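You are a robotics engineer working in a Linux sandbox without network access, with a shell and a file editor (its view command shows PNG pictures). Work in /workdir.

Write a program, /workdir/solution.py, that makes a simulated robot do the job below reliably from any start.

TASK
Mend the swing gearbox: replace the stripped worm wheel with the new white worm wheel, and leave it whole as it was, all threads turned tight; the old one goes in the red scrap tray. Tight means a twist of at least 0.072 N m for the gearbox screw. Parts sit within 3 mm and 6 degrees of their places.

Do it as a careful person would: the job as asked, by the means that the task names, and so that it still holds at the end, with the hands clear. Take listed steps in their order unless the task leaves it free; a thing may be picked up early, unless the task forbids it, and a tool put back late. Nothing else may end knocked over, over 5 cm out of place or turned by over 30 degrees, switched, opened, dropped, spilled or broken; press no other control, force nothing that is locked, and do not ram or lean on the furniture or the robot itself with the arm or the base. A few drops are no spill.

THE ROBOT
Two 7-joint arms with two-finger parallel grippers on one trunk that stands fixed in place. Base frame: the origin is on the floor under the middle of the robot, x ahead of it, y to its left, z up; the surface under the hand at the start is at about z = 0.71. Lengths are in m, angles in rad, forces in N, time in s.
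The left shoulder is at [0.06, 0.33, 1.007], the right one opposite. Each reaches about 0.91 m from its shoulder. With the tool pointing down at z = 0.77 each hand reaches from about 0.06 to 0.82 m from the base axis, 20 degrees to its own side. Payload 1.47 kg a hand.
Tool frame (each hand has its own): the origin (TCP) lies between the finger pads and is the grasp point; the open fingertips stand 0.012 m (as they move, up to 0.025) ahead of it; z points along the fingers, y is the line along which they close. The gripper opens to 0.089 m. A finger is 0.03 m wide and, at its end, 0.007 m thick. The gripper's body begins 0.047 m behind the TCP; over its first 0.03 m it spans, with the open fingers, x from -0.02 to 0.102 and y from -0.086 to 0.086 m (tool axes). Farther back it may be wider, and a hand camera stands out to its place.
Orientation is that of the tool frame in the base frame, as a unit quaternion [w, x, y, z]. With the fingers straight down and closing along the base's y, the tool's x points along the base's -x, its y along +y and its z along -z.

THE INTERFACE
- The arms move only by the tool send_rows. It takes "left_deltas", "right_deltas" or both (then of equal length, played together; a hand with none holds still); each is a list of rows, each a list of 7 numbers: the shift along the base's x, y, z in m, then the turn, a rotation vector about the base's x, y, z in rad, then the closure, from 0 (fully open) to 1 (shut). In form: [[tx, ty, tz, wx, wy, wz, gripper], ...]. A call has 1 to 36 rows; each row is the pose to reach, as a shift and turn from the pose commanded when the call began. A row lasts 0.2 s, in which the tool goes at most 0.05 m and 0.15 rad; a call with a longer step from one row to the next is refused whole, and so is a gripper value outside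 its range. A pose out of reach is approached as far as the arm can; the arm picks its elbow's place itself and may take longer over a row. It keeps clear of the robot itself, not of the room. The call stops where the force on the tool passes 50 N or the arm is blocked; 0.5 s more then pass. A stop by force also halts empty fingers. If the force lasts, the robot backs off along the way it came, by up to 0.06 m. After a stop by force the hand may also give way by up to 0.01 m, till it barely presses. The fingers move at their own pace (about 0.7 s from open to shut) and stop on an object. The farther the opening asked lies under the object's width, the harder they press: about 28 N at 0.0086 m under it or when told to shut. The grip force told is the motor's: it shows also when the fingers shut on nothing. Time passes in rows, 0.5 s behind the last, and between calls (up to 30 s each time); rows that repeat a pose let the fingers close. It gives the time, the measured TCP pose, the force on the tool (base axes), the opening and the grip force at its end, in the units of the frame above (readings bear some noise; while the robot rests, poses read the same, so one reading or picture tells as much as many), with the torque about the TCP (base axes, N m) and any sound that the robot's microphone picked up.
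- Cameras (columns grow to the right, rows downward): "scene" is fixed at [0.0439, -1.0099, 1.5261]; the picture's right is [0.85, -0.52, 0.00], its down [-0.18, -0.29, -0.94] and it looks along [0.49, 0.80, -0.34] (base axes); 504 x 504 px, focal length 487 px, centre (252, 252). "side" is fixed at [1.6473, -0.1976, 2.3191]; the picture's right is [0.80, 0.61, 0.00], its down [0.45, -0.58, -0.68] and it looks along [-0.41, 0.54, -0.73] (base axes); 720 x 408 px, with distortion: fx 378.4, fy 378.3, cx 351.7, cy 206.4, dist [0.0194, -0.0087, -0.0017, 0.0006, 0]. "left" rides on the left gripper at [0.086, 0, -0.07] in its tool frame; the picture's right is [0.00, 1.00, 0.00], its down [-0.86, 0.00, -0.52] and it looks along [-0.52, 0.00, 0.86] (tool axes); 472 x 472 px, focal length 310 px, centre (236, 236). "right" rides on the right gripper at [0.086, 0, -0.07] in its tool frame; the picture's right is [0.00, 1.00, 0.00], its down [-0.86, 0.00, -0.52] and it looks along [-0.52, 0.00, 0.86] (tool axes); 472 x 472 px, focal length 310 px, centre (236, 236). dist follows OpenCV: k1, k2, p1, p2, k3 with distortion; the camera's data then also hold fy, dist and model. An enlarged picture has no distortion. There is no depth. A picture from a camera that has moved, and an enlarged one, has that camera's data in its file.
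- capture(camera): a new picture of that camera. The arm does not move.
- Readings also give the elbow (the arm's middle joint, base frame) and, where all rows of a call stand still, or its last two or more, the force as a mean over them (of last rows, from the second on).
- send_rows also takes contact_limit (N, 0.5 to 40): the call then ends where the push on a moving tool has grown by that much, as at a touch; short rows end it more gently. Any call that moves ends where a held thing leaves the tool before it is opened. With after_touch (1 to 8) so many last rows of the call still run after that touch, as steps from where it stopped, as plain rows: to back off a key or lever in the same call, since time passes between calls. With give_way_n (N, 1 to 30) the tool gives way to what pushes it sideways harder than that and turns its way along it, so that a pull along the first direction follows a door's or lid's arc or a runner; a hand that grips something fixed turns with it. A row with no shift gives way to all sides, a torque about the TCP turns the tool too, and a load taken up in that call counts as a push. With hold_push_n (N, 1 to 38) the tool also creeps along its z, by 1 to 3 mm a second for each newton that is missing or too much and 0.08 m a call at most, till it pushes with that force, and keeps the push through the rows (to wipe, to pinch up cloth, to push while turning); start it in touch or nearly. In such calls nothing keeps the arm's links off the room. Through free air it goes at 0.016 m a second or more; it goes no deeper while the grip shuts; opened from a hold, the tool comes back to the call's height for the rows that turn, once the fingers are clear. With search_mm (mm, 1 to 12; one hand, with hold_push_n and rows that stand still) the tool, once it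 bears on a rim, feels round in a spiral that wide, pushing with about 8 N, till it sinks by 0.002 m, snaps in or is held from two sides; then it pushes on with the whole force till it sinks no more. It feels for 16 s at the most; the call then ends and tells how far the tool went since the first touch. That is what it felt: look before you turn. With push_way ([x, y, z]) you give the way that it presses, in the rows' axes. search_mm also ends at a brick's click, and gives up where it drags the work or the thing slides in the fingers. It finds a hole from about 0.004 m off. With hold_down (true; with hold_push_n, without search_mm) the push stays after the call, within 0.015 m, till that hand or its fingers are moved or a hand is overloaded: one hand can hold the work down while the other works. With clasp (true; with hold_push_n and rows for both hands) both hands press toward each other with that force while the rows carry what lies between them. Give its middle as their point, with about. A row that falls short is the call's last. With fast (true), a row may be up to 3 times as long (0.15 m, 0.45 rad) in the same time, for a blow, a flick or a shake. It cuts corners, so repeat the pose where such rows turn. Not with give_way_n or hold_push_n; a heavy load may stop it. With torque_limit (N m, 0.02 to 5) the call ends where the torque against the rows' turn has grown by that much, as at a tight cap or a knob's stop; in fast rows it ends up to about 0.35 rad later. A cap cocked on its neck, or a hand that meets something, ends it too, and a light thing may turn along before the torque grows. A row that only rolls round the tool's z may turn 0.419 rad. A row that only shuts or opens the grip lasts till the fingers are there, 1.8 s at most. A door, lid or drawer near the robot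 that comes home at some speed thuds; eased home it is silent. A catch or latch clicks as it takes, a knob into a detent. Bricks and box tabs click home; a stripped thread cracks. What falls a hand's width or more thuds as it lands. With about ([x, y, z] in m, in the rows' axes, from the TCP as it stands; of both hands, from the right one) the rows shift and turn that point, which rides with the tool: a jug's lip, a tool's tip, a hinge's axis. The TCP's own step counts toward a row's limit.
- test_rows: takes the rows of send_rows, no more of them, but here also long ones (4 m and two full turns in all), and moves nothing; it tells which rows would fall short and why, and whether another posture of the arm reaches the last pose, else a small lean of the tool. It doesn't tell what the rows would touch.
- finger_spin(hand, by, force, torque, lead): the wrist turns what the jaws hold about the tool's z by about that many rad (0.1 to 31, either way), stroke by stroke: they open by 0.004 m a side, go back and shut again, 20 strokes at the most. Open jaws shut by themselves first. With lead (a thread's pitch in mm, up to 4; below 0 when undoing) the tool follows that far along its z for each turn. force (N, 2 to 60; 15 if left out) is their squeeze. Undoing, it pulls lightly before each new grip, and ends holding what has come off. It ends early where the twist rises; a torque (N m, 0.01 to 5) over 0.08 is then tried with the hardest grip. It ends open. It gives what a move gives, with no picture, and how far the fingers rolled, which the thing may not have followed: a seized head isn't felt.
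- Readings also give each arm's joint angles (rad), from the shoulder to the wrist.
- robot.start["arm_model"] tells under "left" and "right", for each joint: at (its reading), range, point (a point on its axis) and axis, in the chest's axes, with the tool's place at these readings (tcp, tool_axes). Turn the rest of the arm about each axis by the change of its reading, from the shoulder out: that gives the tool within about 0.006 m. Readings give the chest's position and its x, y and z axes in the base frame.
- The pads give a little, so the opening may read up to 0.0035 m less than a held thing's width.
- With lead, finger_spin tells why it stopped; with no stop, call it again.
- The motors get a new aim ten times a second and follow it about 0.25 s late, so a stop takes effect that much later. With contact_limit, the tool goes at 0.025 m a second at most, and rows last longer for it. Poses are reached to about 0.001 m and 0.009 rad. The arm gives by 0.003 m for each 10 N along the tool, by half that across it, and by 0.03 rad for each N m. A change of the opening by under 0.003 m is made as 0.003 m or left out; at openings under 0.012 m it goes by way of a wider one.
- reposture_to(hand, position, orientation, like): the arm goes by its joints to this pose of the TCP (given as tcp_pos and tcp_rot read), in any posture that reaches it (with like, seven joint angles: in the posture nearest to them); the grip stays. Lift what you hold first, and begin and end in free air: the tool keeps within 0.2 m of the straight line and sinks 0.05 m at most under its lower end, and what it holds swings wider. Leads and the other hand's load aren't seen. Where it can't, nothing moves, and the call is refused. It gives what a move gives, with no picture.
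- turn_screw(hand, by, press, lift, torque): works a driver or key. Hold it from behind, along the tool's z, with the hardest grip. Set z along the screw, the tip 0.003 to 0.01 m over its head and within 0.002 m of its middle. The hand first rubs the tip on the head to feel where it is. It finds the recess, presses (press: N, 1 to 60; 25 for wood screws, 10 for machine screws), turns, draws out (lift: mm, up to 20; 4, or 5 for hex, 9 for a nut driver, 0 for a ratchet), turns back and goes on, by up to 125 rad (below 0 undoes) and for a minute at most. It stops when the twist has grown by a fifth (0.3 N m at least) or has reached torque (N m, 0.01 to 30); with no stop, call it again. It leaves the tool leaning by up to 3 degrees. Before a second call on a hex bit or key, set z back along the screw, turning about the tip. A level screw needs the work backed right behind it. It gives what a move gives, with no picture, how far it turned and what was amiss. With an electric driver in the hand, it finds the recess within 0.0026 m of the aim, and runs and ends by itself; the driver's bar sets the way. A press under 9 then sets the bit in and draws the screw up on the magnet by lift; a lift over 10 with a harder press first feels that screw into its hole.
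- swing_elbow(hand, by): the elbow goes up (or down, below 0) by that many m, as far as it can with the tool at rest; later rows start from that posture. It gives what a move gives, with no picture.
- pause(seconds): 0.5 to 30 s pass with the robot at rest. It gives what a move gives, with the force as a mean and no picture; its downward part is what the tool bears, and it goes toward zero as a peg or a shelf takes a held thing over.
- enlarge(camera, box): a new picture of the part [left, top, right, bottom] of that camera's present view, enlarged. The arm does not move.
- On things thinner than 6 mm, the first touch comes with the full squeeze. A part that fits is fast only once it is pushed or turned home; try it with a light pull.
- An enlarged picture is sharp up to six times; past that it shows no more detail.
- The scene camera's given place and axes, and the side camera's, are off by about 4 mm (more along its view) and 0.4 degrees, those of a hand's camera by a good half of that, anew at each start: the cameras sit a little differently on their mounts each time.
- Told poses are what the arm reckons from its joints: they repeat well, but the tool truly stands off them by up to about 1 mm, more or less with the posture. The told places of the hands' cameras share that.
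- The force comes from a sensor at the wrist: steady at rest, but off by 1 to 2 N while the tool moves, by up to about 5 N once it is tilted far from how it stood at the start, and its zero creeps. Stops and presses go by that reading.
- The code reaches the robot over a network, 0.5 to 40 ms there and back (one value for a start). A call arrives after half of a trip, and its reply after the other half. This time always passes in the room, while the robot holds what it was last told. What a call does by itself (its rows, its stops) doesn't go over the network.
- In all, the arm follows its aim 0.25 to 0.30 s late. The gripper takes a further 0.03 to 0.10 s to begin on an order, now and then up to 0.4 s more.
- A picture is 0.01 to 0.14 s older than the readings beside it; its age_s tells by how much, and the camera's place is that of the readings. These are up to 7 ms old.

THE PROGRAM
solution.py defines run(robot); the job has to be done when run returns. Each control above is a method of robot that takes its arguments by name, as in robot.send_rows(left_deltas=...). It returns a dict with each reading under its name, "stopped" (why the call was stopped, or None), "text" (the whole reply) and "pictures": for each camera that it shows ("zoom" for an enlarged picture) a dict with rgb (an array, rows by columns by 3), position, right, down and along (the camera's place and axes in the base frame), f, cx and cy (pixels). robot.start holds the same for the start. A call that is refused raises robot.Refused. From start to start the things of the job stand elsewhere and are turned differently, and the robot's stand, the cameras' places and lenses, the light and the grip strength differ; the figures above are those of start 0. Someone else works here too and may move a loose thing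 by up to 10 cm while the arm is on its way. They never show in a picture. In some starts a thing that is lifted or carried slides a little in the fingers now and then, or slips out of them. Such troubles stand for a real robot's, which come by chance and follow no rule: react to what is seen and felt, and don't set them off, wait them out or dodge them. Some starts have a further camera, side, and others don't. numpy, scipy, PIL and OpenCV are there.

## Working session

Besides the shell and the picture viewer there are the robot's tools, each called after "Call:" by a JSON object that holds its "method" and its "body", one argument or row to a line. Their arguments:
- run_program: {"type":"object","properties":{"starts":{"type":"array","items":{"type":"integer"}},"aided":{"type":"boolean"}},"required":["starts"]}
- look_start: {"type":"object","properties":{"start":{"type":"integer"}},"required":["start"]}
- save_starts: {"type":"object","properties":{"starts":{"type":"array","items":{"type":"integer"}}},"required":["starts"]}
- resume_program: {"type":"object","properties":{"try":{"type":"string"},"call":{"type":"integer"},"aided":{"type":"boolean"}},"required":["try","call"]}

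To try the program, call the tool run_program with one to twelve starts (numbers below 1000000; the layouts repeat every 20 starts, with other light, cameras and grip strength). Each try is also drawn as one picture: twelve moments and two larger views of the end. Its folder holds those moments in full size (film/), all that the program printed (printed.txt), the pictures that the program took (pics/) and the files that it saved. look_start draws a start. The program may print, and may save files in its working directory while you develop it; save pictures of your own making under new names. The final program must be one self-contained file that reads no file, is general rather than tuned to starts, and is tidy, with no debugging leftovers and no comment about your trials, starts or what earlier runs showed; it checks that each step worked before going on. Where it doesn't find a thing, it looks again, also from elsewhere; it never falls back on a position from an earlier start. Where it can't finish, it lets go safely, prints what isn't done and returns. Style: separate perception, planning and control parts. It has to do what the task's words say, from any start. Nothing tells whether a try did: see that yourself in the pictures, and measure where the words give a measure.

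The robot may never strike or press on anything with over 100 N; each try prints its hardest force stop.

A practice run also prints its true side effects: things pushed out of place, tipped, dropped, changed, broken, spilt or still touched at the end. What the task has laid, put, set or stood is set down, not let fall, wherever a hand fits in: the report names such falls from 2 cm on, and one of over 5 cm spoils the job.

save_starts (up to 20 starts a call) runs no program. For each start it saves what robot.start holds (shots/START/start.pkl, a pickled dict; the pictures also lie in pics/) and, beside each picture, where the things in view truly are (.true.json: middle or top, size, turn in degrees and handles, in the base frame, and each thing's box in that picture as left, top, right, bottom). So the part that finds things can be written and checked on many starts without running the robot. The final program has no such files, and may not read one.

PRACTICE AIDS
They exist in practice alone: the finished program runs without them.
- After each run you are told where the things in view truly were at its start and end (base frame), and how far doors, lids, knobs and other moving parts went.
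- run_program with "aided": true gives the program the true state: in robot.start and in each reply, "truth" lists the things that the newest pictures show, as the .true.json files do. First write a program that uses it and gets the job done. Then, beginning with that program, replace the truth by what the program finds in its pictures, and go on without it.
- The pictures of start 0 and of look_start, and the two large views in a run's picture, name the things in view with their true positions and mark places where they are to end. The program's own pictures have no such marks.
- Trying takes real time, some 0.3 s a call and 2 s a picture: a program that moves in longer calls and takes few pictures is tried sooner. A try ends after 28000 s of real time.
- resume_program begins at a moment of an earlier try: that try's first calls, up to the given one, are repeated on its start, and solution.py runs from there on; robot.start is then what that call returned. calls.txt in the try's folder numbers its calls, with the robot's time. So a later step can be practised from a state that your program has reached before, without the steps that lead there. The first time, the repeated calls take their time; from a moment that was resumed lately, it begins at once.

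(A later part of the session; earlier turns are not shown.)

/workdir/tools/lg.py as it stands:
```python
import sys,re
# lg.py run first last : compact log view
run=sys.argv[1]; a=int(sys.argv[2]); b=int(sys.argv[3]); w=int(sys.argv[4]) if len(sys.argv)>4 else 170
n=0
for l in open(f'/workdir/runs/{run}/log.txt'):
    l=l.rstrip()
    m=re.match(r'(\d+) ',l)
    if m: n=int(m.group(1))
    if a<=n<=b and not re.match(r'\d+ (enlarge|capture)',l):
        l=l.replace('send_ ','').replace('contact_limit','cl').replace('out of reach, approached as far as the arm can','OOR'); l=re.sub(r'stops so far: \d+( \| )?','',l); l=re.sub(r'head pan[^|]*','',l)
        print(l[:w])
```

Call:
{"method": "run_program", "body": {
  "starts": [400,401,402,403,404,405,406,407,408,409,410,411],
  "aided": true
}}

```text
start 400: the program ran to its end; ended at 1411 s after 671 calls; force stops 0; side effects: none; picture: runs/063_start400/film.png
truly, at the start (base frame, m): pedestal fan motor middle [0.497, -0.101, 0.766], turned -88.0 degrees; white worm wheel middle [0.536, -0.286, 0.736], turned 135.0 degrees; black gearbox cover middle [0.498, -0.151, 0.788], turned -88.0 degrees; gearbox screw middle [0.466, -0.122, 0.773], turned -88.0 degrees; gearbox screw middle [0.468, -0.182, 0.773], turned -88.0 degrees; gearbox screw middle [0.53, -0.18, 0.773], turned -88.0 degrees; cream pull knob middle [0.498, -0.151, 0.823], turned -88.0 degrees; gear scrap top [0.509, 0.087, 0.714], turned -80.0 degrees; blue screwdriver middle [0.467, -0.34, 0.733], turned -90.0 degrees; gear board middle [0.515, -0.34, 0.721], turned -90.0 degrees; red scrap tray middle [0.509, 0.087, 0.722], turned -80.0 degrees; gearbox leaflet middle [0.706, -0.098, 0.844], turned -90.0 degrees
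truly, at the end (base frame, m): pedestal fan motor middle [0.496, -0.102, 0.766], turned -89.0 degrees; white worm wheel middle [0.497, -0.152, 0.772], turned 79.0 degrees; black gearbox cover middle [0.497, -0.152, 0.788], turned -88.0 degrees; gearbox screw middle [0.465, -0.123, 0.773], turned -156.0 degrees; gearbox screw middle [0.466, -0.183, 0.773], turned -53.0 degrees; gearbox screw middle [0.528, -0.181, 0.773], turned -144.0 degrees; cream pull knob middle [0.497, -0.152, 0.823], turned -89.0 degrees; stripped worm wheel middle [0.509, 0.085, 0.732], turned -78.0 degrees; gear scrap top [0.509, 0.087, 0.714], turned -80.0 degrees; blue screwdriver middle [0.467, -0.339, 0.733], turned -91.0 degrees; gear board middle [0.515, -0.34, 0.721], turned -90.0 degrees; wire spool middle [0.35, 0.794, 0.785], turned -90.0 degrees; copper wire middle [0.63, 0.333, 0.718]
truly, parts that move: red side cutters handle turns from 0 (shut) to 38 (open) degrees: -0 at the start, -0 to -0 on the way, -0 at the end
The gearbox is mended.
calls 671 cpu 33

start 401: the program ran to its end; ended at 1419 s after 656 calls; force stops 0; side effects: none; picture: runs/063_start401/film.png
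truly, at the start (base frame, m): pedestal fan motor middle [0.665, 0.045, 0.766], turned -90.0 degrees; white worm wheel middle [0.717, -0.14, 0.736], turned 73.0 degrees; black gearbox cover middle [0.665, -0.005, 0.788], turned -90.0 degrees; gearbox screw middle [0.634, 0.025, 0.773], turned -90.0 degrees; gearbox screw middle [0.634, -0.035, 0.773], turned -90.0 degrees; gearbox screw middle [0.696, -0.035, 0.773], turned -90.0 degrees; cream pull knob middle [0.665, -0.005, 0.823], turned -90.0 degrees; gear scrap top [0.676, 0.24, 0.714], turned -76.0 degrees; blue screwdriver middle [0.612, -0.187, 0.733], turned -88.0 degrees; gear board middle [0.66, -0.186, 0.721], turned -88.0 degrees; red scrap tray middle [0.676, 0.24, 0.722], turned -76.0 degrees
truly, at the end (base frame, m): pedestal fan motor middle [0.664, 0.044, 0.766], turned -91.0 degrees; black gearbox cover middle [0.663, -0.006, 0.788], turned -90.0 degrees; gearbox screw middle [0.633, 0.025, 0.773], turned -178.0 degrees; gearbox screw middle [0.632, -0.035, 0.773], turned -61.0 degrees; gearbox screw middle [0.694, -0.036, 0.773], turned -151.0 degrees; cream pull knob middle [0.664, -0.006, 0.823], turned -90.0 degrees; stripped worm wheel middle [0.678, 0.238, 0.732], turned -64.0 degrees; gear scrap top [0.676, 0.24, 0.714], turned -76.0 degrees
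truly, parts that move: red side cutters handle turns from 0 (shut) to 38 (open) degrees: -0 at the start, -0 to -0 on the way, -0 at the end
The gearbox is mended.
calls 656 cpu 32

start 402: the program ran to its end; ended at 1458 s after 688 calls; force stops 0; side effects: none; picture: runs/063_start402/film.png
truly, at the start (base frame, m): pedestal fan motor middle [0.529, 0.009, 0.766], turned -91.0 degrees; white worm wheel middle [0.673, -0.203, 0.736], turned -73.0 degrees; black gearbox cover middle [0.528, -0.041, 0.788], turned -91.0 degrees; gearbox screw middle [0.498, -0.011, 0.773], turned -91.0 degrees; gearbox screw middle [0.497, -0.071, 0.773], turned -91.0 degrees; gearbox screw middle [0.559, -0.072, 0.773], turned -91.0 degrees; cream pull knob middle [0.528, -0.041, 0.823], turned -91.0 degrees; gear scrap top [0.621, 0.181, 0.714], turned -91.0 degrees; blue screwdriver middle [0.567, -0.24, 0.733], turned -90.0 degrees; gear board middle [0.615, -0.24, 0.721], turned -90.0 degrees; red scrap tray middle [0.621, 0.181, 0.722], turned -91.0 degrees
truly, at the end (base frame, m): pedestal fan motor middle [0.529, 0.007, 0.766], turned -92.0 degrees; black gearbox cover middle [0.527, -0.044, 0.788], turned -91.0 degrees; gearbox screw middle [0.497, -0.012, 0.773], turned -167.0 degrees; gearbox screw middle [0.495, -0.072, 0.773], turned -81.0 degrees; gearbox screw middle [0.557, -0.074, 0.773], turned -148.0 degrees; cream pull knob middle [0.527, -0.043, 0.823], turned -91.0 degrees; stripped worm wheel middle [0.623, 0.182, 0.732], turned -66.0 degrees; gear scrap top [0.621, 0.181, 0.714], turned -91.0 degrees; blue screwdriver middle [0.565, -0.241, 0.734], turned -91.0 degrees; gear board middle [0.615, -0.241, 0.721], turned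 -91.0 degrees
truly, parts that move: red side cutters handle turns from 0 (shut) to 38 (open) degrees: -0 at the start, -0 to -0 on the way, -0 at the end
The gearbox is mended.
calls 688 cpu 33

start 403: the program ran to its end; ended at 1404 s after 643 calls; force stops 0; side effects: none; picture: runs/063_start403/film.png
truly, at the start (base frame, m): pedestal fan motor middle [0.458, -0.098, 0.766], turned -83.0 degrees; white worm wheel middle [0.616, -0.312, 0.736], turned 158.0 degrees; black gearbox cover middle [0.464, -0.148, 0.788], turned -83.0 degrees; gearbox screw middle [0.43, -0.122, 0.773], turned -83.0 degrees; gearbox screw middle [0.437, -0.181, 0.773], turned -83.0 degrees; gearbox screw middle [0.499, -0.174, 0.773], turned -83.0 degrees; cream pull knob middle [0.464, -0.148, 0.823], turned -83.0 degrees; gear scrap top [0.612, 0.05, 0.714], turned -91.0 degrees; red scrap tray middle [0.612, 0.05, 0.722], turned -91.0 degrees; blue screwdriver middle [0.564, -0.341, 0.733], turned -90.0 degrees; gear board middle [0.612, -0.342, 0.721], turned -90.0 degrees; gearbox leaflet middle [0.806, -0.098, 0.844], turned -90.0 degrees
truly, at the end (base frame, m): pedestal fan motor middle [0.457, -0.099, 0.766], turned -84.0 degrees; white worm wheel middle [0.462, -0.148, 0.772], turned 110.0 degrees; black gearbox cover middle [0.462, -0.148, 0.788], turned -84.0 degrees; gearbox screw middle [0.428, -0.122, 0.773], turned -163.0 degrees; gearbox screw middle [0.435, -0.181, 0.773], turned -50.0 degrees; gearbox screw middle [0.496, -0.175, 0.773], turned -138.0 degrees; cream pull knob middle [0.462, -0.148, 0.823], turned -84.0 degrees; stripped worm wheel middle [0.614, 0.047, 0.732], turned -71.0 degrees; gear scrap top [0.612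, 0.05, 0.714], turned -91.0 degrees; blue screwdriver middle [0.565, -0.341, 0.733], turned -91.0 degrees; gear board middle [0.612, -0.342, 0.721], turned -91.0 degrees; wire spool middle [0.45, 0.794, 0.785], turned -90.0 degrees
truly, parts that move: red side cutters handle turns from 0 (shut) to 38 (open) degrees: -0 at the start, -0 to -0 on the way, -0 at the end
The gearbox is mended.
calls 643 cpu 33

start 404: the program ran to its end; ended at 1403 s after 678 calls; force stops 0; side effects: none; picture: runs/063_start404/film.png
truly, at the start (base frame, m): pedestal fan motor middle [0.469, -0.052, 0.766], turned -97.0 degrees; white worm wheel middle [0.53, -0.282, 0.736], turned -29.0 degrees; black gearbox cover middle [0.464, -0.101, 0.788], turned -97.0 degrees; gearbox screw middle [0.436, -0.068, 0.773], turned -97.0 degrees; gearbox screw middle [0.429, -0.128, 0.773], turned -97.0 degrees; gearbox screw middle [0.491, -0.135, 0.773], turned -97.0 degrees; cream pull knob middle [0.464, -0.101, 0.823], turned -97.0 degrees; gear scrap top [0.523, 0.143, 0.714], turned -90.0 degrees; red scrap tray middle [0.523, 0.143, 0.722], turned -90.0 degrees; blue screwdriver middle [0.467, -0.29, 0.733], turned -90.0 degrees; copper wire middle [0.63, 0.383, 0.718]; gear board middle [0.515, -0.29, 0.721], turned -90.0 degrees; gearbox leaflet middle [0.706, -0.048, 0.844], turned -90.0 degrees
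truly, at the end (base frame, m): pedestal fan motor middle [0.468, -0.053, 0.766], turned -97.0 degrees; black gearbox cover middle [0.462, -0.103, 0.788], turned -96.0 degrees; gearbox screw middle [0.435, -0.07, 0.773], turned -179.0 degrees; gearbox screw middle [0.428, -0.129, 0.773], turned -81.0 degrees; gearbox screw middle [0.489, -0.137, 0.773], turned -164.0 degrees; cream pull knob middle [0.462, -0.103, 0.823], turned -96.0 degrees; stripped worm wheel middle [0.523, 0.142, 0.732], turned -79.0 degrees; gear scrap top [0.523, 0.143, 0.714], turned -90.0 degrees; blue screwdriver middle [0.469, -0.292, 0.733], turned -90.0 degrees; gear board middle [0.516, -0.29, 0.721], turned -90.0 degrees; copper wire middle [0.63, 0.383, 0.718]; wire spool middle [0.35, 0.844, 0.785], turned -90.0 degrees
truly, parts that move: red side cutters handle turns from 0 (shut) to 38 (open) degrees: -0 at the start, -0 to -0 on the way, -0 at the end
The gearbox is mended.
calls 678 cpu 32

start 405: the program ran to its end; ended at 1452 s after 682 calls; force stops 0; side effects: none; picture: runs/063_start405/film.png
truly, at the start (base frame, m): pedestal fan motor middle [0.538, 0.051, 0.766], turned -95.0 degrees; white worm wheel middle [0.61, -0.142, 0.736], turned -1.0 degrees; black gearbox cover middle [0.534, 0.001, 0.788], turned -95.0 degrees; gearbox screw middle [0.506, 0.033, 0.773], turned -95.0 degrees; gearbox screw middle [0.5, -0.026, 0.773], turned -95.0 degrees; gearbox screw middle [0.562, -0.032, 0.773], turned -95.0 degrees; cream pull knob middle [0.534, 0.001, 0.823], turned -95.0 degrees; gear scrap top [0.624, 0.239, 0.714], turned -79.0 degrees; blue screwdriver middle [0.561, -0.203, 0.733], turned -92.0 degrees; red scrap tray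 middle [0.624, 0.239, 0.722], turned -79.0 degrees; gear board middle [0.609, -0.205, 0.721], turned -92.0 degrees
truly, at the end (base frame, m): pedestal fan motor middle [0.536, 0.049, 0.766], turned -96.0 degrees; white worm wheel middle [0.531, -0.001, 0.772], turned -78.0 degrees; black gearbox cover middle [0.53, -0.001, 0.788], turned -96.0 degrees; gearbox screw middle [0.503, 0.033, 0.773], turned 168.0 degrees; gearbox screw middle [0.497, -0.027, 0.773], turned -85.0 degrees; gearbox screw middle [0.558, -0.034, 0.773], turned 179.0 degrees; cream pull knob middle [0.531, -0.001, 0.823], turned -96.0 degrees; stripped worm wheel middle [0.624, 0.242, 0.732], turned -64.0 degrees; gear scrap top [0.624, 0.239, 0.714], turned -79.0 degrees; blue screwdriver middle [0.563, -0.204, 0.733], turned -92.0 degrees
call 353 mount_cover>mount>fetch>pick_up>grasp>grip>stay[cover]: the fingers did not find the cover
The gearbox is mended.
calls 682 cpu 35

start 406: the program ran to its end; ended at 1644 s after 873 calls; force stops 0; side effects: gear driver is still touched; picture: runs/063_start406/film.png
truly, at the start (base frame, m): pedestal fan motor middle [0.503, -0.058, 0.766], turned -91.0 degrees; white worm wheel middle [0.524, -0.291, 0.736], turned 8.0 degrees; black gearbox cover middle [0.502, -0.108, 0.788], turned -91.0 degrees; gearbox screw middle [0.472, -0.077, 0.773], turned -91.0 degrees; gearbox screw middle [0.47, -0.137, 0.773], turned -91.0 degrees; gearbox screw middle [0.532, -0.138, 0.773], turned -91.0 degrees; cream pull knob middle [0.502, -0.108, 0.823], turned -91.0 degrees; gear scrap top [0.525, 0.121, 0.714], turned -87.0 degrees; red scrap tray middle [0.525, 0.121, 0.722], turned -87.0 degrees; gearbox leaflet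 middle [0.706, -0.048, 0.844], turned -90.0 degrees; blue screwdriver middle [0.467, -0.29, 0.733], turned -90.0 degrees; gear board middle [0.515, -0.29, 0.721], turned -90.0 degrees; copper wire middle [0.63, 0.383, 0.718]
truly, at the end (base frame, m): pedestal fan motor middle [0.502, -0.06, 0.766], turned -91.0 degrees; white worm wheel middle [0.501, -0.109, 0.772], turned -45.0 degrees; brass clutch collar middle [0.5, -0.109, 0.795], turned -130.0 degrees; black gearbox cover middle [0.5, -0.11, 0.788], turned -91.0 degrees; gearbox screw middle [0.531, -0.14, 0.773], turned -151.0 degrees; cream pull knob middle [0.375, 0.047, 0.723], turned -90.0 degrees; stripped worm wheel middle [0.527, 0.122, 0.732], turned -75.0 degrees; gear scrap top [0.525, 0.121, 0.714], turned -87.0 degrees; blue screwdriver middle [0.37, 0.469, 0.99], turned 25.0 degrees; gear board middle [0.515, -0.29, 0.721], turned -90.0 degrees; wire spool middle [0.35, 0.844, 0.785], turned -90.0 degrees
truly, parts that move: red side cutters handle turns from 0 (shut) to 38 (open) degrees: -0 at the start, -0 to -0 on the way, -0 at the end
p>stay: the right hand has missed the screwdriver
call 681 let_go>put_down>take_from_left>grip>stay: the right hand has missed the screwdriver
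call 692 tighten>put_down>take_from_left>grip>stay: the right hand has missed the screwdriver
call 699 let_go>put_down>take_from_left>grip>stay: the right hand has missed the screwdriver
call 704 let_go>put_down>take_from_left>grip>stay: the right hand has missed the screwdriver
call 715 tighten>put_down>take_from_left>grip>stay: the right hand has missed the screwdriver
call 722 let_go>put_down>take_from_left>grip>stay: the right hand has missed the screwdriver
call 727 let_go>put_down>take_from_left>grip>stay: the right hand has missed the screwdriver
call 738 tighten>put_down>take_from_left>grip>stay: the right hand has missed the screwdriver
call 745 let_go>put_down>take_from_left>grip>stay: the right hand has missed the screwdriver
call 750 let_go>put_down>take_from_left>grip>stay: the right hand has missed the screwdriver
call 761 tighten>put_down>take_from_left>grip>stay: the right hand has missed the screwdriver
call 768 let_go>put_down>take_from_left>grip>stay: the right hand has missed the screwdriver
call 773 let_go>put_down>take_from_left>grip>stay: the right hand has missed the screwdriver
call 784 tighten>put_down>take_from_left>grip>stay: the right hand has missed the screwdriver
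call 791 let_go>put_down>take_from_left>grip>stay: the right hand has missed the screwdriver
call 796 let_go>put_down>take_from_left>grip>stay: the right hand has missed the screwdriver
call 807 tighten>put_down>take_from_left>grip>stay: the right hand has missed the screwdriver
call 814 let_go>put_down>take_from_left>grip>stay: the right hand has missed the screwdriver
call 819 let_go>put_down>take_from_left>grip>stay: the right hand has missed the screwdriver
call 830 tighten>put_down>take_from_left>grip>stay: the right hand has missed the screwdriver
call 837 let_go>put_down>take_from_left>grip>stay: the right hand has missed the screwdriver
call 842 let_go>put_down>take_from_left>grip>stay: the right hand has missed the screwdriver
call 853 tighten>put_down>take_from_left>grip>stay: the right hand has missed the screwdriver
call 860 let_go>put_down>take_from_left>grip>stay: the right hand has missed the screwdriver
call 865 let_go>put_down>take_from_left>grip>stay: the right hand has missed the screwdriver
Not done: turn the screws tight; press on the knob; see that the screwdriver is back in its cradle.
calls 873 cpu 35

start 407: the program ran to its end; ended at 1733 s after 837 calls; force stops 0; side effects: none; picture: runs/063_start407/film.png
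truly, at the start (base frame, m): pedestal fan motor middle [0.499, 0.0, 0.766], turned -88.0 degrees; white worm wheel middle [0.616, -0.232, 0.736], turned -180.0 degrees; black gearbox cover middle [0.501, -0.05, 0.788], turned -88.0 degrees; gearbox screw middle [0.469, -0.022, 0.773], turned -88.0 degrees; gearbox screw middle [0.471, -0.082, 0.773], turned -88.0 degrees; gearbox screw middle [0.533, -0.079, 0.773], turned -88.0 degrees; cream pull knob middle [0.501, -0.05, 0.823], turned -88.0 degrees; gear scrap top [0.611, 0.193, 0.714], turned -81.0 degrees; blue screwdriver middle [0.567, -0.24, 0.733], turned -90.0 degrees; red scrap tray middle [0.611, 0.193, 0.722], turned -81.0 degrees; gear board middle [0.615, -0.24, 0.721], turned -90.0 degrees
truly, at the end (base frame, m): pedestal fan motor middle [0.499, -0.001, 0.766], turned -88.0 degrees; black gearbox cover middle [0.5, -0.051, 0.788], turned -87.0 degrees; gearbox screw middle [0.468, -0.022, 0.773], turned -170.0 degrees; gearbox screw middle [0.471, -0.082, 0.773], turned -64.0 degrees; gearbox screw middle [0.533, -0.079, 0.773], turned -152.0 degrees; cream pull knob middle [0.501, -0.051, 0.823], turned -88.0 degrees; gear scrap top [0.611, 0.193, 0.714], turned -81.0 degrees; blue screwdriver middle [0.579, -0.242, 0.727], turned -92.0 degrees; gear board middle [0.624, -0.242, 0.721], turned -92.0 degrees
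truly, parts that move: red side cutters handle turns from 0 (shut) to 38 (open) degrees: -0 at the start, -0 to -0 on the way, -0 at the end
call 274 scrap>remove>park>set_down>travel[stripped wheel]: what the right hand held has slipped from it
call 567 tighten>tighten>aim_at>measure_tip>carry_tip>bring_tip: what the right hand held has slipped from it
call 576 let_go>rest: what the right hand held has slipped from it
call 608 tighten>fetch>lift>grip>stay: the fingers did not find the screwdriver
call 630 tighten>fetch>lift>grip>stay: the fingers did not find the screwdriver
call 687 tighten>tighten>aim_at>measure_tip>carry_tip>bring_tip: what the right hand held has slipped from it
The gearbox is mended.
calls 837 cpu 51

start 408: the program ran to its end; ended at 1389 s after 651 calls; force stops 0; side effects: none; picture: runs/063_start408/film.png
truly, at the start (base frame, m): pedestal fan motor middle [0.462, -0.046, 0.766], turned -42.0 degrees; white worm wheel middle [0.529, -0.261, 0.736], turned 18.0 degrees; black gearbox cover middle [0.499, -0.08, 0.788], turned -42.0 degrees; gearbox screw middle [0.456, -0.083, 0.773], turned -42.0 degrees; gearbox screw middle [0.501, -0.123, 0.773], turned -42.0 degrees; gearbox screw middle [0.542, -0.077, 0.773], turned -42.0 degrees; cream pull knob middle [0.499, -0.08, 0.823], turned -42.0 degrees; gear scrap top [0.515, 0.133, 0.714], turned -90.0 degrees; red scrap tray middle [0.515, 0.133, 0.722], turned -90.0 degrees; gear board middle [0.512, -0.296, 0.721], turned -89.0 degrees; blue screwdriver middle [0.464, -0.298, 0.733], turned -89.0 degrees; gearbox leaflet middle [0.706, -0.048, 0.844], turned -90.0 degrees; copper wire middle [0.63, 0.383, 0.718]
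truly, at the end (base frame, m): pedestal fan motor middle [0.462, -0.048, 0.766], turned -42.0 degrees; white worm wheel middle [0.499, -0.081, 0.772], turned -83.0 degrees; black gearbox cover middle [0.499, -0.082, 0.788], turned -42.0 degrees; gearbox screw middle [0.456, -0.084, 0.773], turned -61.0 degrees; gearbox screw middle [0.5, -0.125, 0.773], turned 30.0 degrees; gearbox screw middle [0.542, -0.079, 0.773], turned -62.0 degrees; cream pull knob middle [0.499, -0.082, 0.823], turned -42.0 degrees; stripped worm wheel middle [0.516, 0.133, 0.732], turned -26.0 degrees; gear scrap top [0.515, 0.133, 0.714], turned -90.0 degrees; blue screwdriver middle [0.466, -0.297, 0.733], turned -89.0 degrees; gear board middle [0.512, -0.297, 0.721], turned -89.0 degrees; copper wire middle [0.63, 0.383, 0.718]; wire spool middle [0.35, 0.844, 0.785], turned -90.0 degrees
truly, parts that move: red side cutters handle turns from 0 (shut) to 38 (open) degrees: -0 at the start, -0 to -0 on the way, -0 at the end
The gearbox is mended.
calls 651 cpu 33

start 409: the program ran to its end; ended at 1429 s after 683 calls; force stops 0; side effects: none; picture: runs/063_start409/film.png
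truly, at the start (base frame, m): pedestal fan motor middle [0.475, -0.043, 0.766], turned -94.0 degrees; white worm wheel middle [0.569, -0.257, 0.736], turned -99.0 degrees; black gearbox cover middle [0.472, -0.093, 0.788], turned -94.0 degrees; gearbox screw middle [0.443, -0.061, 0.773], turned -94.0 degrees; gearbox screw middle [0.439, -0.121, 0.773], turned -94.0 degrees; gearbox screw middle [0.501, -0.125, 0.773], turned -94.0 degrees; cream pull knob middle [0.472, -0.093, 0.823], turned -94.0 degrees; gear scrap top [0.568, 0.138, 0.714], turned -89.0 degrees; red scrap tray middle [0.568, 0.138, 0.722], turned -89.0 degrees; blue screwdriver middle [0.517, -0.29, 0.733], turned -90.0 degrees; gear board middle [0.565, -0.29, 0.721], turned -90.0 degrees; gearbox leaflet middle [0.756, -0.048, 0.844], turned -90.0 degrees
truly, at the end (base frame, m): pedestal fan motor middle [0.474, -0.044, 0.766], turned -94.0 degrees; white worm wheel middle [0.471, -0.094, 0.772], turned -166.0 degrees; black gearbox cover middle [0.47, -0.094, 0.788], turned -93.0 degrees; gearbox screw middle [0.442, -0.062, 0.773], turned -172.0 degrees; gearbox screw middle [0.438, -0.121, 0.773], turned -80.0 degrees; gearbox screw middle [0.499, -0.126, 0.773], turned -136.0 degrees; cream pull knob middle [0.471, -0.094, 0.823], turned -93.0 degrees; gear scrap top [0.568, 0.138, 0.714], turned -89.0 degrees; blue screwdriver middle [0.519, -0.29, 0.733], turned -91.0 degrees; gear board middle [0.567, -0.291, 0.721], turned -91.0 degrees
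truly, parts that move: red side cutters handle turns from 0 (shut) to 38 (open) degrees: -0 at the start, -0 to -0 on the way, -0 at the end
call 508 tighten>fetch>lift>rise: what the right hand held has slipped from it
The gearbox is mended.
calls 683 cpu 34

start 410: the program ran to its end; ended at 1550 s after 758 calls; force stops 0; side effects: none; picture: runs/063_start410/film.png
truly, at the start (base frame, m): pedestal fan motor middle [0.474, -0.006, 0.766], turned -92.0 degrees; white worm wheel middle [0.52, -0.265, 0.736], turned 132.0 degrees; black gearbox cover middle [0.472, -0.056, 0.788], turned -92.0 degrees; gearbox screw middle [0.442, -0.025, 0.773], turned -92.0 degrees; gearbox screw middle [0.44, -0.085, 0.773], turned -92.0 degrees; gearbox screw middle [0.502, -0.087, 0.773], turned -92.0 degrees; cream pull knob middle [0.472, -0.056, 0.823], turned -92.0 degrees; gear scrap top [0.518, 0.199, 0.714], turned -90.0 degrees; blue screwdriver middle [0.467, -0.24, 0.733], turned -90.0 degrees; gear board middle [0.515, -0.24, 0.721], turned -90.0 degrees; red scrap tray middle [0.518, 0.199, 0.722], turned -90.0 degrees; gearbox leaflet middle [0.706, 0.002, 0.844], turned -90.0 degrees
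truly, at the end (base frame, m): pedestal fan motor middle [0.476, -0.006, 0.766], turned -92.0 degrees; white worm wheel middle [0.474, -0.055, 0.772], turned 72.0 degrees; black gearbox cover middle [0.474, -0.056, 0.788], turned -91.0 degrees; gearbox screw middle [0.444, -0.025, 0.773], turned -172.0 degrees; gearbox screw middle [0.442, -0.085, 0.773], turned -83.0 degrees; gearbox screw middle [0.504, -0.087, 0.773], turned -156.0 degrees; cream pull knob middle [0.474, -0.056, 0.823], turned 174.0 degrees; stripped worm wheel middle [0.52, 0.197, 0.732], turned -70.0 degrees; gear scrap top [0.518, 0.199, 0.714], turned -90.0 degrees; blue screwdriver middle [0.468, -0.24, 0.733], turned -92.0 degrees; gear board middle [0.516, -0.24, 0.721], turned -90.0 degrees; copper wire middle [0.63, 0.433, 0.718]; red scrap tray middle [0.518, 0.199, 0.722], turned -90.0 degrees
truly, parts that move: red side cutters handle turns from 0 (shut) to 38 (open) degrees: -0 at the start, -0 to -0 on the way, -0 at the end
call 86 remove>park>set_down>travel[knob]: what the right hand held has slipped from it
The gearbox is mended.
calls 758 cpu 50

start 411: the program ran to its end; ended at 1416 s after 661 calls; force stops 0; side effects: none; picture: runs/063_start411/film.png
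truly, at the start (base frame, m): pedestal fan motor middle [0.432, -0.104, 0.766], turned -136.0 degrees; white worm wheel middle [0.582, -0.362, 0.737], turned -90.0 degrees; black gearbox cover middle [0.396, -0.138, 0.788], turned -136.0 degrees; gearbox screw middle [0.396, -0.095, 0.773], turned -136.0 degrees; gearbox screw middle [0.353, -0.137, 0.773], turned -136.0 degrees; gearbox screw middle [0.396, -0.182, 0.773], turned -136.0 degrees; cream pull knob middle [0.396, -0.138, 0.823], turned -136.0 degrees; gear scrap top [0.514, 0.107, 0.714], turned -83.0 degrees; blue screwdriver middle [0.467, -0.34, 0.733], turned -90.0 degrees; gear board middle [0.515, -0.34, 0.721], turned -90.0 degrees; red scrap tray middle [0.514, 0.107, 0.722], turned -83.0 degrees; gearbox leaflet middle [0.706, -0.098, 0.844], turned -90.0 degrees
truly, at the end (base frame, m): pedestal fan motor middle [0.431, -0.105, 0.766], turned -136.0 degrees; white worm wheel middle [0.395, -0.14, 0.772], turned 93.0 degrees; black gearbox cover middle [0.395, -0.14, 0.788], turned -137.0 degrees; gearbox screw middle [0.395, -0.097, 0.773], turned -80.0 degrees; gearbox screw middle [0.352, -0.139, 0.773], turned -158.0 degrees; gearbox screw middle [0.395, -0.183, 0.773], turned -61.0 degrees; cream pull knob middle [0.395, -0.14, 0.823], turned -136.0 degrees; stripped worm wheel middle [0.514, 0.108, 0.732], turned -122.0 degrees; gear scrap top [0.514, 0.107, 0.714], turned -83.0 degrees; blue screwdriver middle [0.469, -0.342, 0.733], turned -90.0 degrees; gear board middle [0.515, -0.34, 0.721], turned -90.0 degrees; wire spool middle [0.35, 0.794, 0.785], turned -90.0 degrees; copper wire middle [0.63, 0.333, 0.718]
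truly, parts that move: red side cutters handle turns from 0 (shut) to 38 (open) degrees: -0 at the start, -0 to -0 on the way, -0 at the end
The gearbox is mended.
calls 661 cpu 32
```

```bash
cd /workdir; head -5 runs/063_start406/printed.txt; python tools/lg.py 063_start406 620 665 210 | grep -v "find_"
```

```text
call 367 mount_cover>mount>put_on>lift_off>rise[cover]: the cover does not go down to its seat
call 646 tighten>put_down>take_from_left>grip>stay: the right hand has missed the screwdriver
call 653 let_go>put_down>take_from_left>grip>stay: the right hand has missed the screwdriver
call 658 let_go>put_down>take_from_left>grip>stay: the right hand has missed the screwdriver
call 669 tighten>put_down>take_from_left>grip>stay: the right hand has missed the screwdriver
620 1331 r 0.5012 -0.2859 0.955 h1.783 F 0.9 -0.5 -0.3 Tz -0.02 o 0.0243 J 0.2 -0.1 -0.0 1.1 -1.68 n=4
>> tighten>tighten>aim_at>measure_tip>touch
621 1334 r 0.5021 -0.2855 0.9241 h1.783 F 0.7 -0.6 0.8 Tz -0.01 o 0.0243 J 0.2 -0.1 -0.0 1.0 -1.68 n=14 cl=2 stopped in row 9 (right hand): touch
>> tighten>tighten>aim_at>measure_tip>bring_tip
622 1335 r 0.4975 -0.2647 0.985 h1.783 F 1.0 -0.5 -0.3 Tz -0.02 o 0.0243 J 0.2 -0.1 -0.0 1.1 -1.63 n=3
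>> tighten>tighten>aim_at>measure_tip
## truth blue screwdriver [0.498, -0.264, 0.881] 94.0 84
## measure_tip [-0.   0.002  0.2068]
>> tighten>tighten>aim_at>carry_tip>raise_tip>bring_tip
624 1336 r 0.4972 -0.265 1.041 h1.783 F 0.9 -0.4 -0.7 Tz -0.03 o 0.0243 J 0.2 -0.1 -0.0 1.3 -1.63 n=2
>> tighten>tighten>aim_at>carry_tip>bring_tip
625 1338 r 0.5296 -0.1411 1.0421 h1.783 F 0.8 -0.6 -0.3 Tz -0.03 o 0.0243 J 0.3 0.0 -0.0 1.3 -1.4 n=4
626 1339 r 0.5286 -0.1408 1.0176 h1.783 F 0.7 -0.6 -0.3 Tz -0.02 o 0.0243 J 0.3 0.1 -0.0 1.3 -1.4 n=2
>> tighten>tighten>aim_at
## truth blue screwdriver [0.53, -0.14, 0.914] 94.0 84
>> tighten>tighten>aim_at>bring_tip
628 1340 r 0.5287 -0.1402 0.994 h1.783 F 1.0 -0.4 -0.2 Tz -0.01 o 0.0243 J 0.3 0.1 -0.0 1.2 -1.4 n=1
>> tighten>tighten>turn_screw
629 1365 turn_ r 0.5281 -0.1399 0.9838 h-0.854 F 0.8 -0.6 1.5 Tz -0.02 o 0.0243 J 0.4 -0.0 0.0 1.1 1.23 by=60 press=17 lift=4 torque=0.12 turned: 0.82 | stopped: the twist has grown
>> tighten>tighten>stay
630 1367 r 0.5296 -0.1389 0.9836 h-0.854 F -1.9 -1.5 16.9 Tz -0.02 o 0.0243 J 0.4 -0.0 0.0 1.2 1.23 n=5 hold_push_n=17
>> tighten>tighten
631 1368 r 0.5296 -0.1388 0.9836 h-0.944 F -1.7 -1.3 16.5 Tz 0.09 o 0.0243 J 0.4 -0.0 0.0 1.2 1.33 n=2
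632 1369 r 0.53 -0.1391 0.9835 h-1.045 F -1.4 -1.3 16.7 Tz 0.14 o 0.0243 J 0.4 -0.0 0.0 1.2 1.43 n=2
633 1370 r 0.5307 -0.1387 0.9836 h-1.141 F -1.6 -1.9 16.5 Tz 0.16 o 0.0243 J 0.4 -0.1 0.0 1.2 1.52 n=2
634 1370 r 0.5311 -0.139 0.9836 h-1.101 F -1.6 -1.3 16.3 Tz -0.06 o 0.0243 J 0.4 -0.1 0.0 1.2 1.48 n=1
>> tighten>tighten>bring_tip
635 1371 r 0.5313 -0.1384 0.9926 h-1.098 F 0.8 -0.8 -0.4 Tz -0.02 o 0.0243 J 0.4 -0.0 0.0 1.2 1.49 n=1
## tighten True
>> tighten>put_down>hand_to_left>raise_tip>bring_tip
636 1372 r 0.5318 -0.1385 1.0421 h-1.101 F 1.0 -0.6 -0.5 Tz -0.02 o 0.0243 J 0.4 -0.0 0.0 1.3 1.49 n=2
>> tighten>put_down>hand_to_left
637 1374 r 0.4495 -0.1031 1.0596 h-1.568 F 1.0 -0.8 -0.4 Tz -0.02 o 0.0243 J 0.5 0.0 0.0 1.4 2.09 n=4
>> tighten>put_down>hand_to_left>travel
638 1377 l 0.4487 0.1566 1.0198 h1.574 F 0.5 -0.2 0.3 Tz -0.03 o 0.0599 J -0.5 0.8 0.2 1.3 1.82 n=11
>> tighten>put_down>hand_to_left
639 1380 l 0.4492 0.0568 1.0 h0.000 F 0.6 -0.1 -2.2 Tz -0.13 o 0.0599 J -0.3 0.4 1.6 1.5 0.62 n=12
640 1382 l 0.4494 -0.0445 0.9996 h0.000 F 0.7 0.1 -2.0 Tz -0.14 o 0.0599 J -0.1 0.5 1.8 1.3 0.6 n=3
>> tighten>put_down>hand_to_left>touch
641 1385 l 0.449 -0.0958 0.9996 h0.000 F 0.5 0.1 -2.0 Tz -0.1 o 0.0599 J -0.1 0.6 1.9 1.1 0.57 n=9 cl=4
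>> tighten>put_down>hand_to_left>grip>stay
642 1387 l 0.4495 -0.0957 0.9996 h0.000 F 1.1 -0.6 -1.9 Tz -0.1 o 0.0316 J -0.1 0.6 1.9 1.1 0.57 n=3
643 1388 r 0.4499 -0.1043 1.0595 h-1.576 F 0.8 -0.6 0.3 Tz -0.02 o 0.0548 J 0.5 0.0 0.0 1.4 2.1 n=3
>> tighten>put_down>take_from_left
644 1392 r 0.4502 -0.1166 1.0688 h-1.586 F 1.1 -0.8 0.9 Tz 0.15 o 0.0548 J 0.5 -0.5 1.4 1.6 0.84 n=13
>> tighten>put_down>take_from_left>grip>stay
645 1393 r 0.4496 -0.1168 1.0721 h-1.507 F -1.2 -1.0 7.7 Tz 0.17 o 0.0 J 0.5 -0.5 1.4 1.6 0.84 n=3
646 1396 r 0.4494 -0.1171 1.0732 h-1.522 F 1.0 -1.0 0.8 Tz 0.14 o 0.0548 J 0.5 -0.5 1.4 1.6 0.85 n=3
## TROUBLE the right hand has missed the screwdriver
>>
## truth blue screwdriver [0.448, -0.105, 0.956] -103.0 84
## truth screws [0.531, -0.14, 0.773] 0
>> let_go>stay
649 1397 l 0.4492 -0.0957 0.9995 h0.000 F 0.2 0.2 -2.1 Tz -0.06 o 0.0316 J -0.1 0.6 1.9 1.1 0.57 n=3
650 1398 r 0.4494 -0.1171 1.0732 h-1.544 F 1.0 -1.0 0.8 Tz 0.16 o 0.0548 J 0.5 -0.5 1.4 1.6 0.85 n=3
>> let_go>put_down>take_from_left
651 1399 r 0.4493 -0.1173 1.0684 h-1.589 F 1.0 -1.0 0.9 Tz 0.14 o 0.0548 J 0.5 -0.5 1.4 1.6 0.84 n=3
>> let_go>put_down>take_from_left>grip>stay
652 1401 r 0.4486 -0.1162 1.071 h-1.551 F -1.7 -0.4 5.9 Tz 0.2 o 0.0 J 0.5 -0.5 1.4 1.6 0.84 n=3
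653 1403 r 0.4482 -0.1163 1.0708 h-1.552 F 1.0 -0.9 1.0 Tz 0.13 o 0.0543 J 0.5 -0.5 1.4 1.6 0.85 n=3
## TROUBLE the right hand has missed the screwdriver
>> let_go
>> let_go>put_down>take_from_left
656 1405 r 0.4494 -0.1162 1.0683 h-1.532 F 0.9 -0.9 0.9 Tz 0.14 o 0.0543 J 0.5 -0.5 1.4 1.6 0.84 n=3
>> let_go>put_down>take_from_left>grip>stay
657 1406 r 0.4485 -0.1153 1.0711 h-1.532 F -1.7 -0.2 6.0 Tz 0.19 o 0.0 J 0.5 -0.5 1.4 1.6 0.85 n=3
658 1409 r 0.4481 -0.1158 1.0733 h-1.547 F 1.0 -0.8 0.8 Tz 0.14 o 0.0548 J 0.5 -0.5 1.4 1.6 0.85 n=3
## TROUBLE the right hand has missed the screwdriver
>> let_go
>> let_go>rest>rise
661 1410 l 0.4491 -0.0956 0.9995 h0.000 F 0.7 -0.3 -2.0 Tz -0.16 o 0.0316 J -0.1 0.6 1.9 1.1 0.57 n=1
>> let_go>rest
662 1414 l 0.3299 0.4502 0.9999 h1.572 F 0.4 -0.1 0.6 Tz -0.04 o 0.0316 J -0.7 0.3 0.2 1.3 0.99 n=14
>> let_go>rest>reposture>arrange
663 1416 repos l 0.3296 0.4504 0.9999 h0.419 F 0.3 0.0 -0.6 Tz -0.03 o 0.0316 J -0.4 -0.0 -0.0 1.3 0.0
>> let_go>rest>rise
664 1417 r 0.4495 -0.117 1.0681 h-1.553 F 0.9 -0.9 0.8 Tz 0.13 o 0.0548 J 0.5 -0.5 1.4 1.6 0.84 n=1
>> let_go>rest
665 1420 r 0.3303 -0.4203 1.0007 h-1.578 F 0.9 -0.5 0.6 Tz -0.01 o 0.0548 J -0.1 -0.2 -0.1 1.3 1.4 n=11
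>> let_go>rest>reposture>arrange
```

```bash
cd /workdir && python tools/lg.py 063_start405 344 375 210 | grep -v "^>>"
```

```text
344 715 r 0.3946 0.001 0.8203 h1.473 F 0.3 -0.9 0.1 Tz 0.01 o 0.0427 J 0.6 0.2 -0.1 0.7 -0.65 n=2 cl=8
## find_part [(([0.394, 0.002, 0.741]), 1.8374571800231934)]
346 717 r 0.3889 -0.0465 0.8797 h1.472 F 0.6 -0.5 0.4 Tz 0.01 o 0.0427 J 0.5 0.2 -0.0 0.8 -0.76 n=6
## find_pattern [0.3939 0.0025] 1.4741 sc [1.53 1.69 1.88] off [0.1 0.1 0.1]
348 719 r 0.3943 0.002 0.8199 h1.473 F 0.8 0.0 0.2 Tz 0.01 o 0.0427 J 0.6 0.2 -0.1 0.7 -0.63 n=4
## find_part [(([0.394 , 0.0018, 0.741 ]), 1.9008935689926147)]
350 720 r 0.3937 0.0022 0.7767 h1.473 F 1.0 -0.6 0.3 Tz 0.01 o 0.0427 J 0.6 0.2 -0.1 0.6 -0.6 n=2
351 723 r 0.3936 0.0023 0.7482 h1.473 F 0.4 -0.5 0.0 Tz 0.01 o 0.0427 J 0.6 0.1 -0.1 0.5 -0.6 n=8 cl=4
352 724 r 0.3936 0.0026 0.7484 h1.473 F 0.2 -0.6 0.1 Tz 0.01 o 0.0 J 0.6 0.1 -0.1 0.5 -0.6 n=3
353 726 r 0.3935 0.0026 0.7483 h1.473 F 0.5 -0.2 -0.2 Tz 0.01 o 0.0427 J 0.6 0.1 -0.1 0.5 -0.6 n=3
## TROUBLE the fingers did not find the cover
## truth black gearbox cover [0.367, 0.099, 0.725] -95.0 0
356 727 l 0.3299 0.4501 0.9999 h0.415 F -0.1 -0.2 0.0 Tz 0.01 o 0.0307 J -0.4 -0.0 -0.0 1.3 0.01 n=3
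357 728 r 0.3935 0.0026 0.7483 h1.473 F 0.5 -0.3 -0.3 Tz 0.01 o 0.0427 J 0.6 0.1 -0.1 0.5 -0.6 n=3
358 729 l 0.3299 0.4501 0.9999 h0.415 F -0.3 -0.3 -0.3 Tz 0.01 o 0.0307 J -0.4 -0.0 -0.0 1.3 0.01 n=1
359 730 l 0.3299 0.4501 0.9999 h0.415 F -0.3 -0.2 0.1 Tz 0.02 o 0.0307 J -0.4 -0.0 -0.0 1.3 0.01 n=1
360 730 repos l 0.3299 0.4501 0.9999 h0.415 F -0.4 -0.2 -0.2 Tz 0.01 o 0.0307 J -0.4 -0.0 -0.0 1.3 0.01
361 732 r 0.3943 0.0018 0.9096 h1.473 F 0.9 -0.2 0.2 Tz 0.0 o 0.0427 J 0.6 0.2 -0.0 0.9 -0.68 n=5
362 736 r 0.3305 -0.4194 0.9994 h1.179 F 0.5 -0.4 0.0 Tz 0.01 o 0.0427 J 0.2 -0.4 -0.2 1.3 -1.24 n=11
363 739 repos r 0.33 -0.4202 1.0005 h-0.319 F 0.7 -0.5 -0.2 Tz 0.0 o 0.0427 J -0.3 -0.0 -0.0 1.3 0.0
364 742 r 0.3939 0.0026 0.8785 h1.472 F 0.5 -0.4 -0.2 Tz 0.01 o 0.0427 J 0.4 0.4 -0.1 0.9 -0.63 n=15
365 745 r 0.3932 0.0018 0.8202 h1.469 F 0.4 -0.6 0.0 Tz 0.01 o 0.0427 J 0.4 0.4 -0.2 0.7 -0.57 n=2 cl=8
## find_part [(([ 0.3808, -0.0093, 0.741 ]), 0.15963900089263916)]
367 748 r 0.3539 0.0015 1.0299 h-3.138 F 0.4 -0.2 0.0 Tz 0.01 o 0.0427 J 0.3 0.5 0.1 1.3 -2.36 n=11
## truth brass clutch collar [0.532, 0.001, 0.795] -96.0 0
## truth screws [0.652, -0.256, 0.725] 0
## find_part [(([0.3646, 0.0978, 0.741 ]), 1.4607341289520264), (([ 0.5488, -0.005 , 0.741 ]), 0.870213508605957), (([0.5243, 0.0361, 0.741 ]), 0.7788658738136292)]
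## find_part [(([0.3649, 0.098 , 0.741 ]), 1.9142550230026245)]
## find_part [(([ 0.5497, -0.0054, 0.741 ]), 0.28355872631073)]
## find_part [(([0.5245, 0.0361, 0.741 ]), 0.831196665763855)]
372 751 r 0.3644 0.0979 0.8785 h1.472 F 0.4 -0.5 -0.6 Tz 0.01 o 0.0427 J 0.4 0.6 -0.2 0.9 -0.36 n=9
373 754 r 0.3646 0.0978 0.8194 h1.472 F 0.7 -0.6 0.0 Tz 0.02 o 0.0427 J 0.4 0.6 -0.3 0.8 -0.29 n=2 cl=8
## find_part [(([0.3666, 0.0978, 0.741 ]), 1.8425092697143555)]
375 756 r 0.3068 0.1042 0.8204 h1.472 F 0.6 -0.5 0.0 Tz -0.01 o 0.0427 J 0.5 0.6 -0.3 0.8 -0.2 n=4
```

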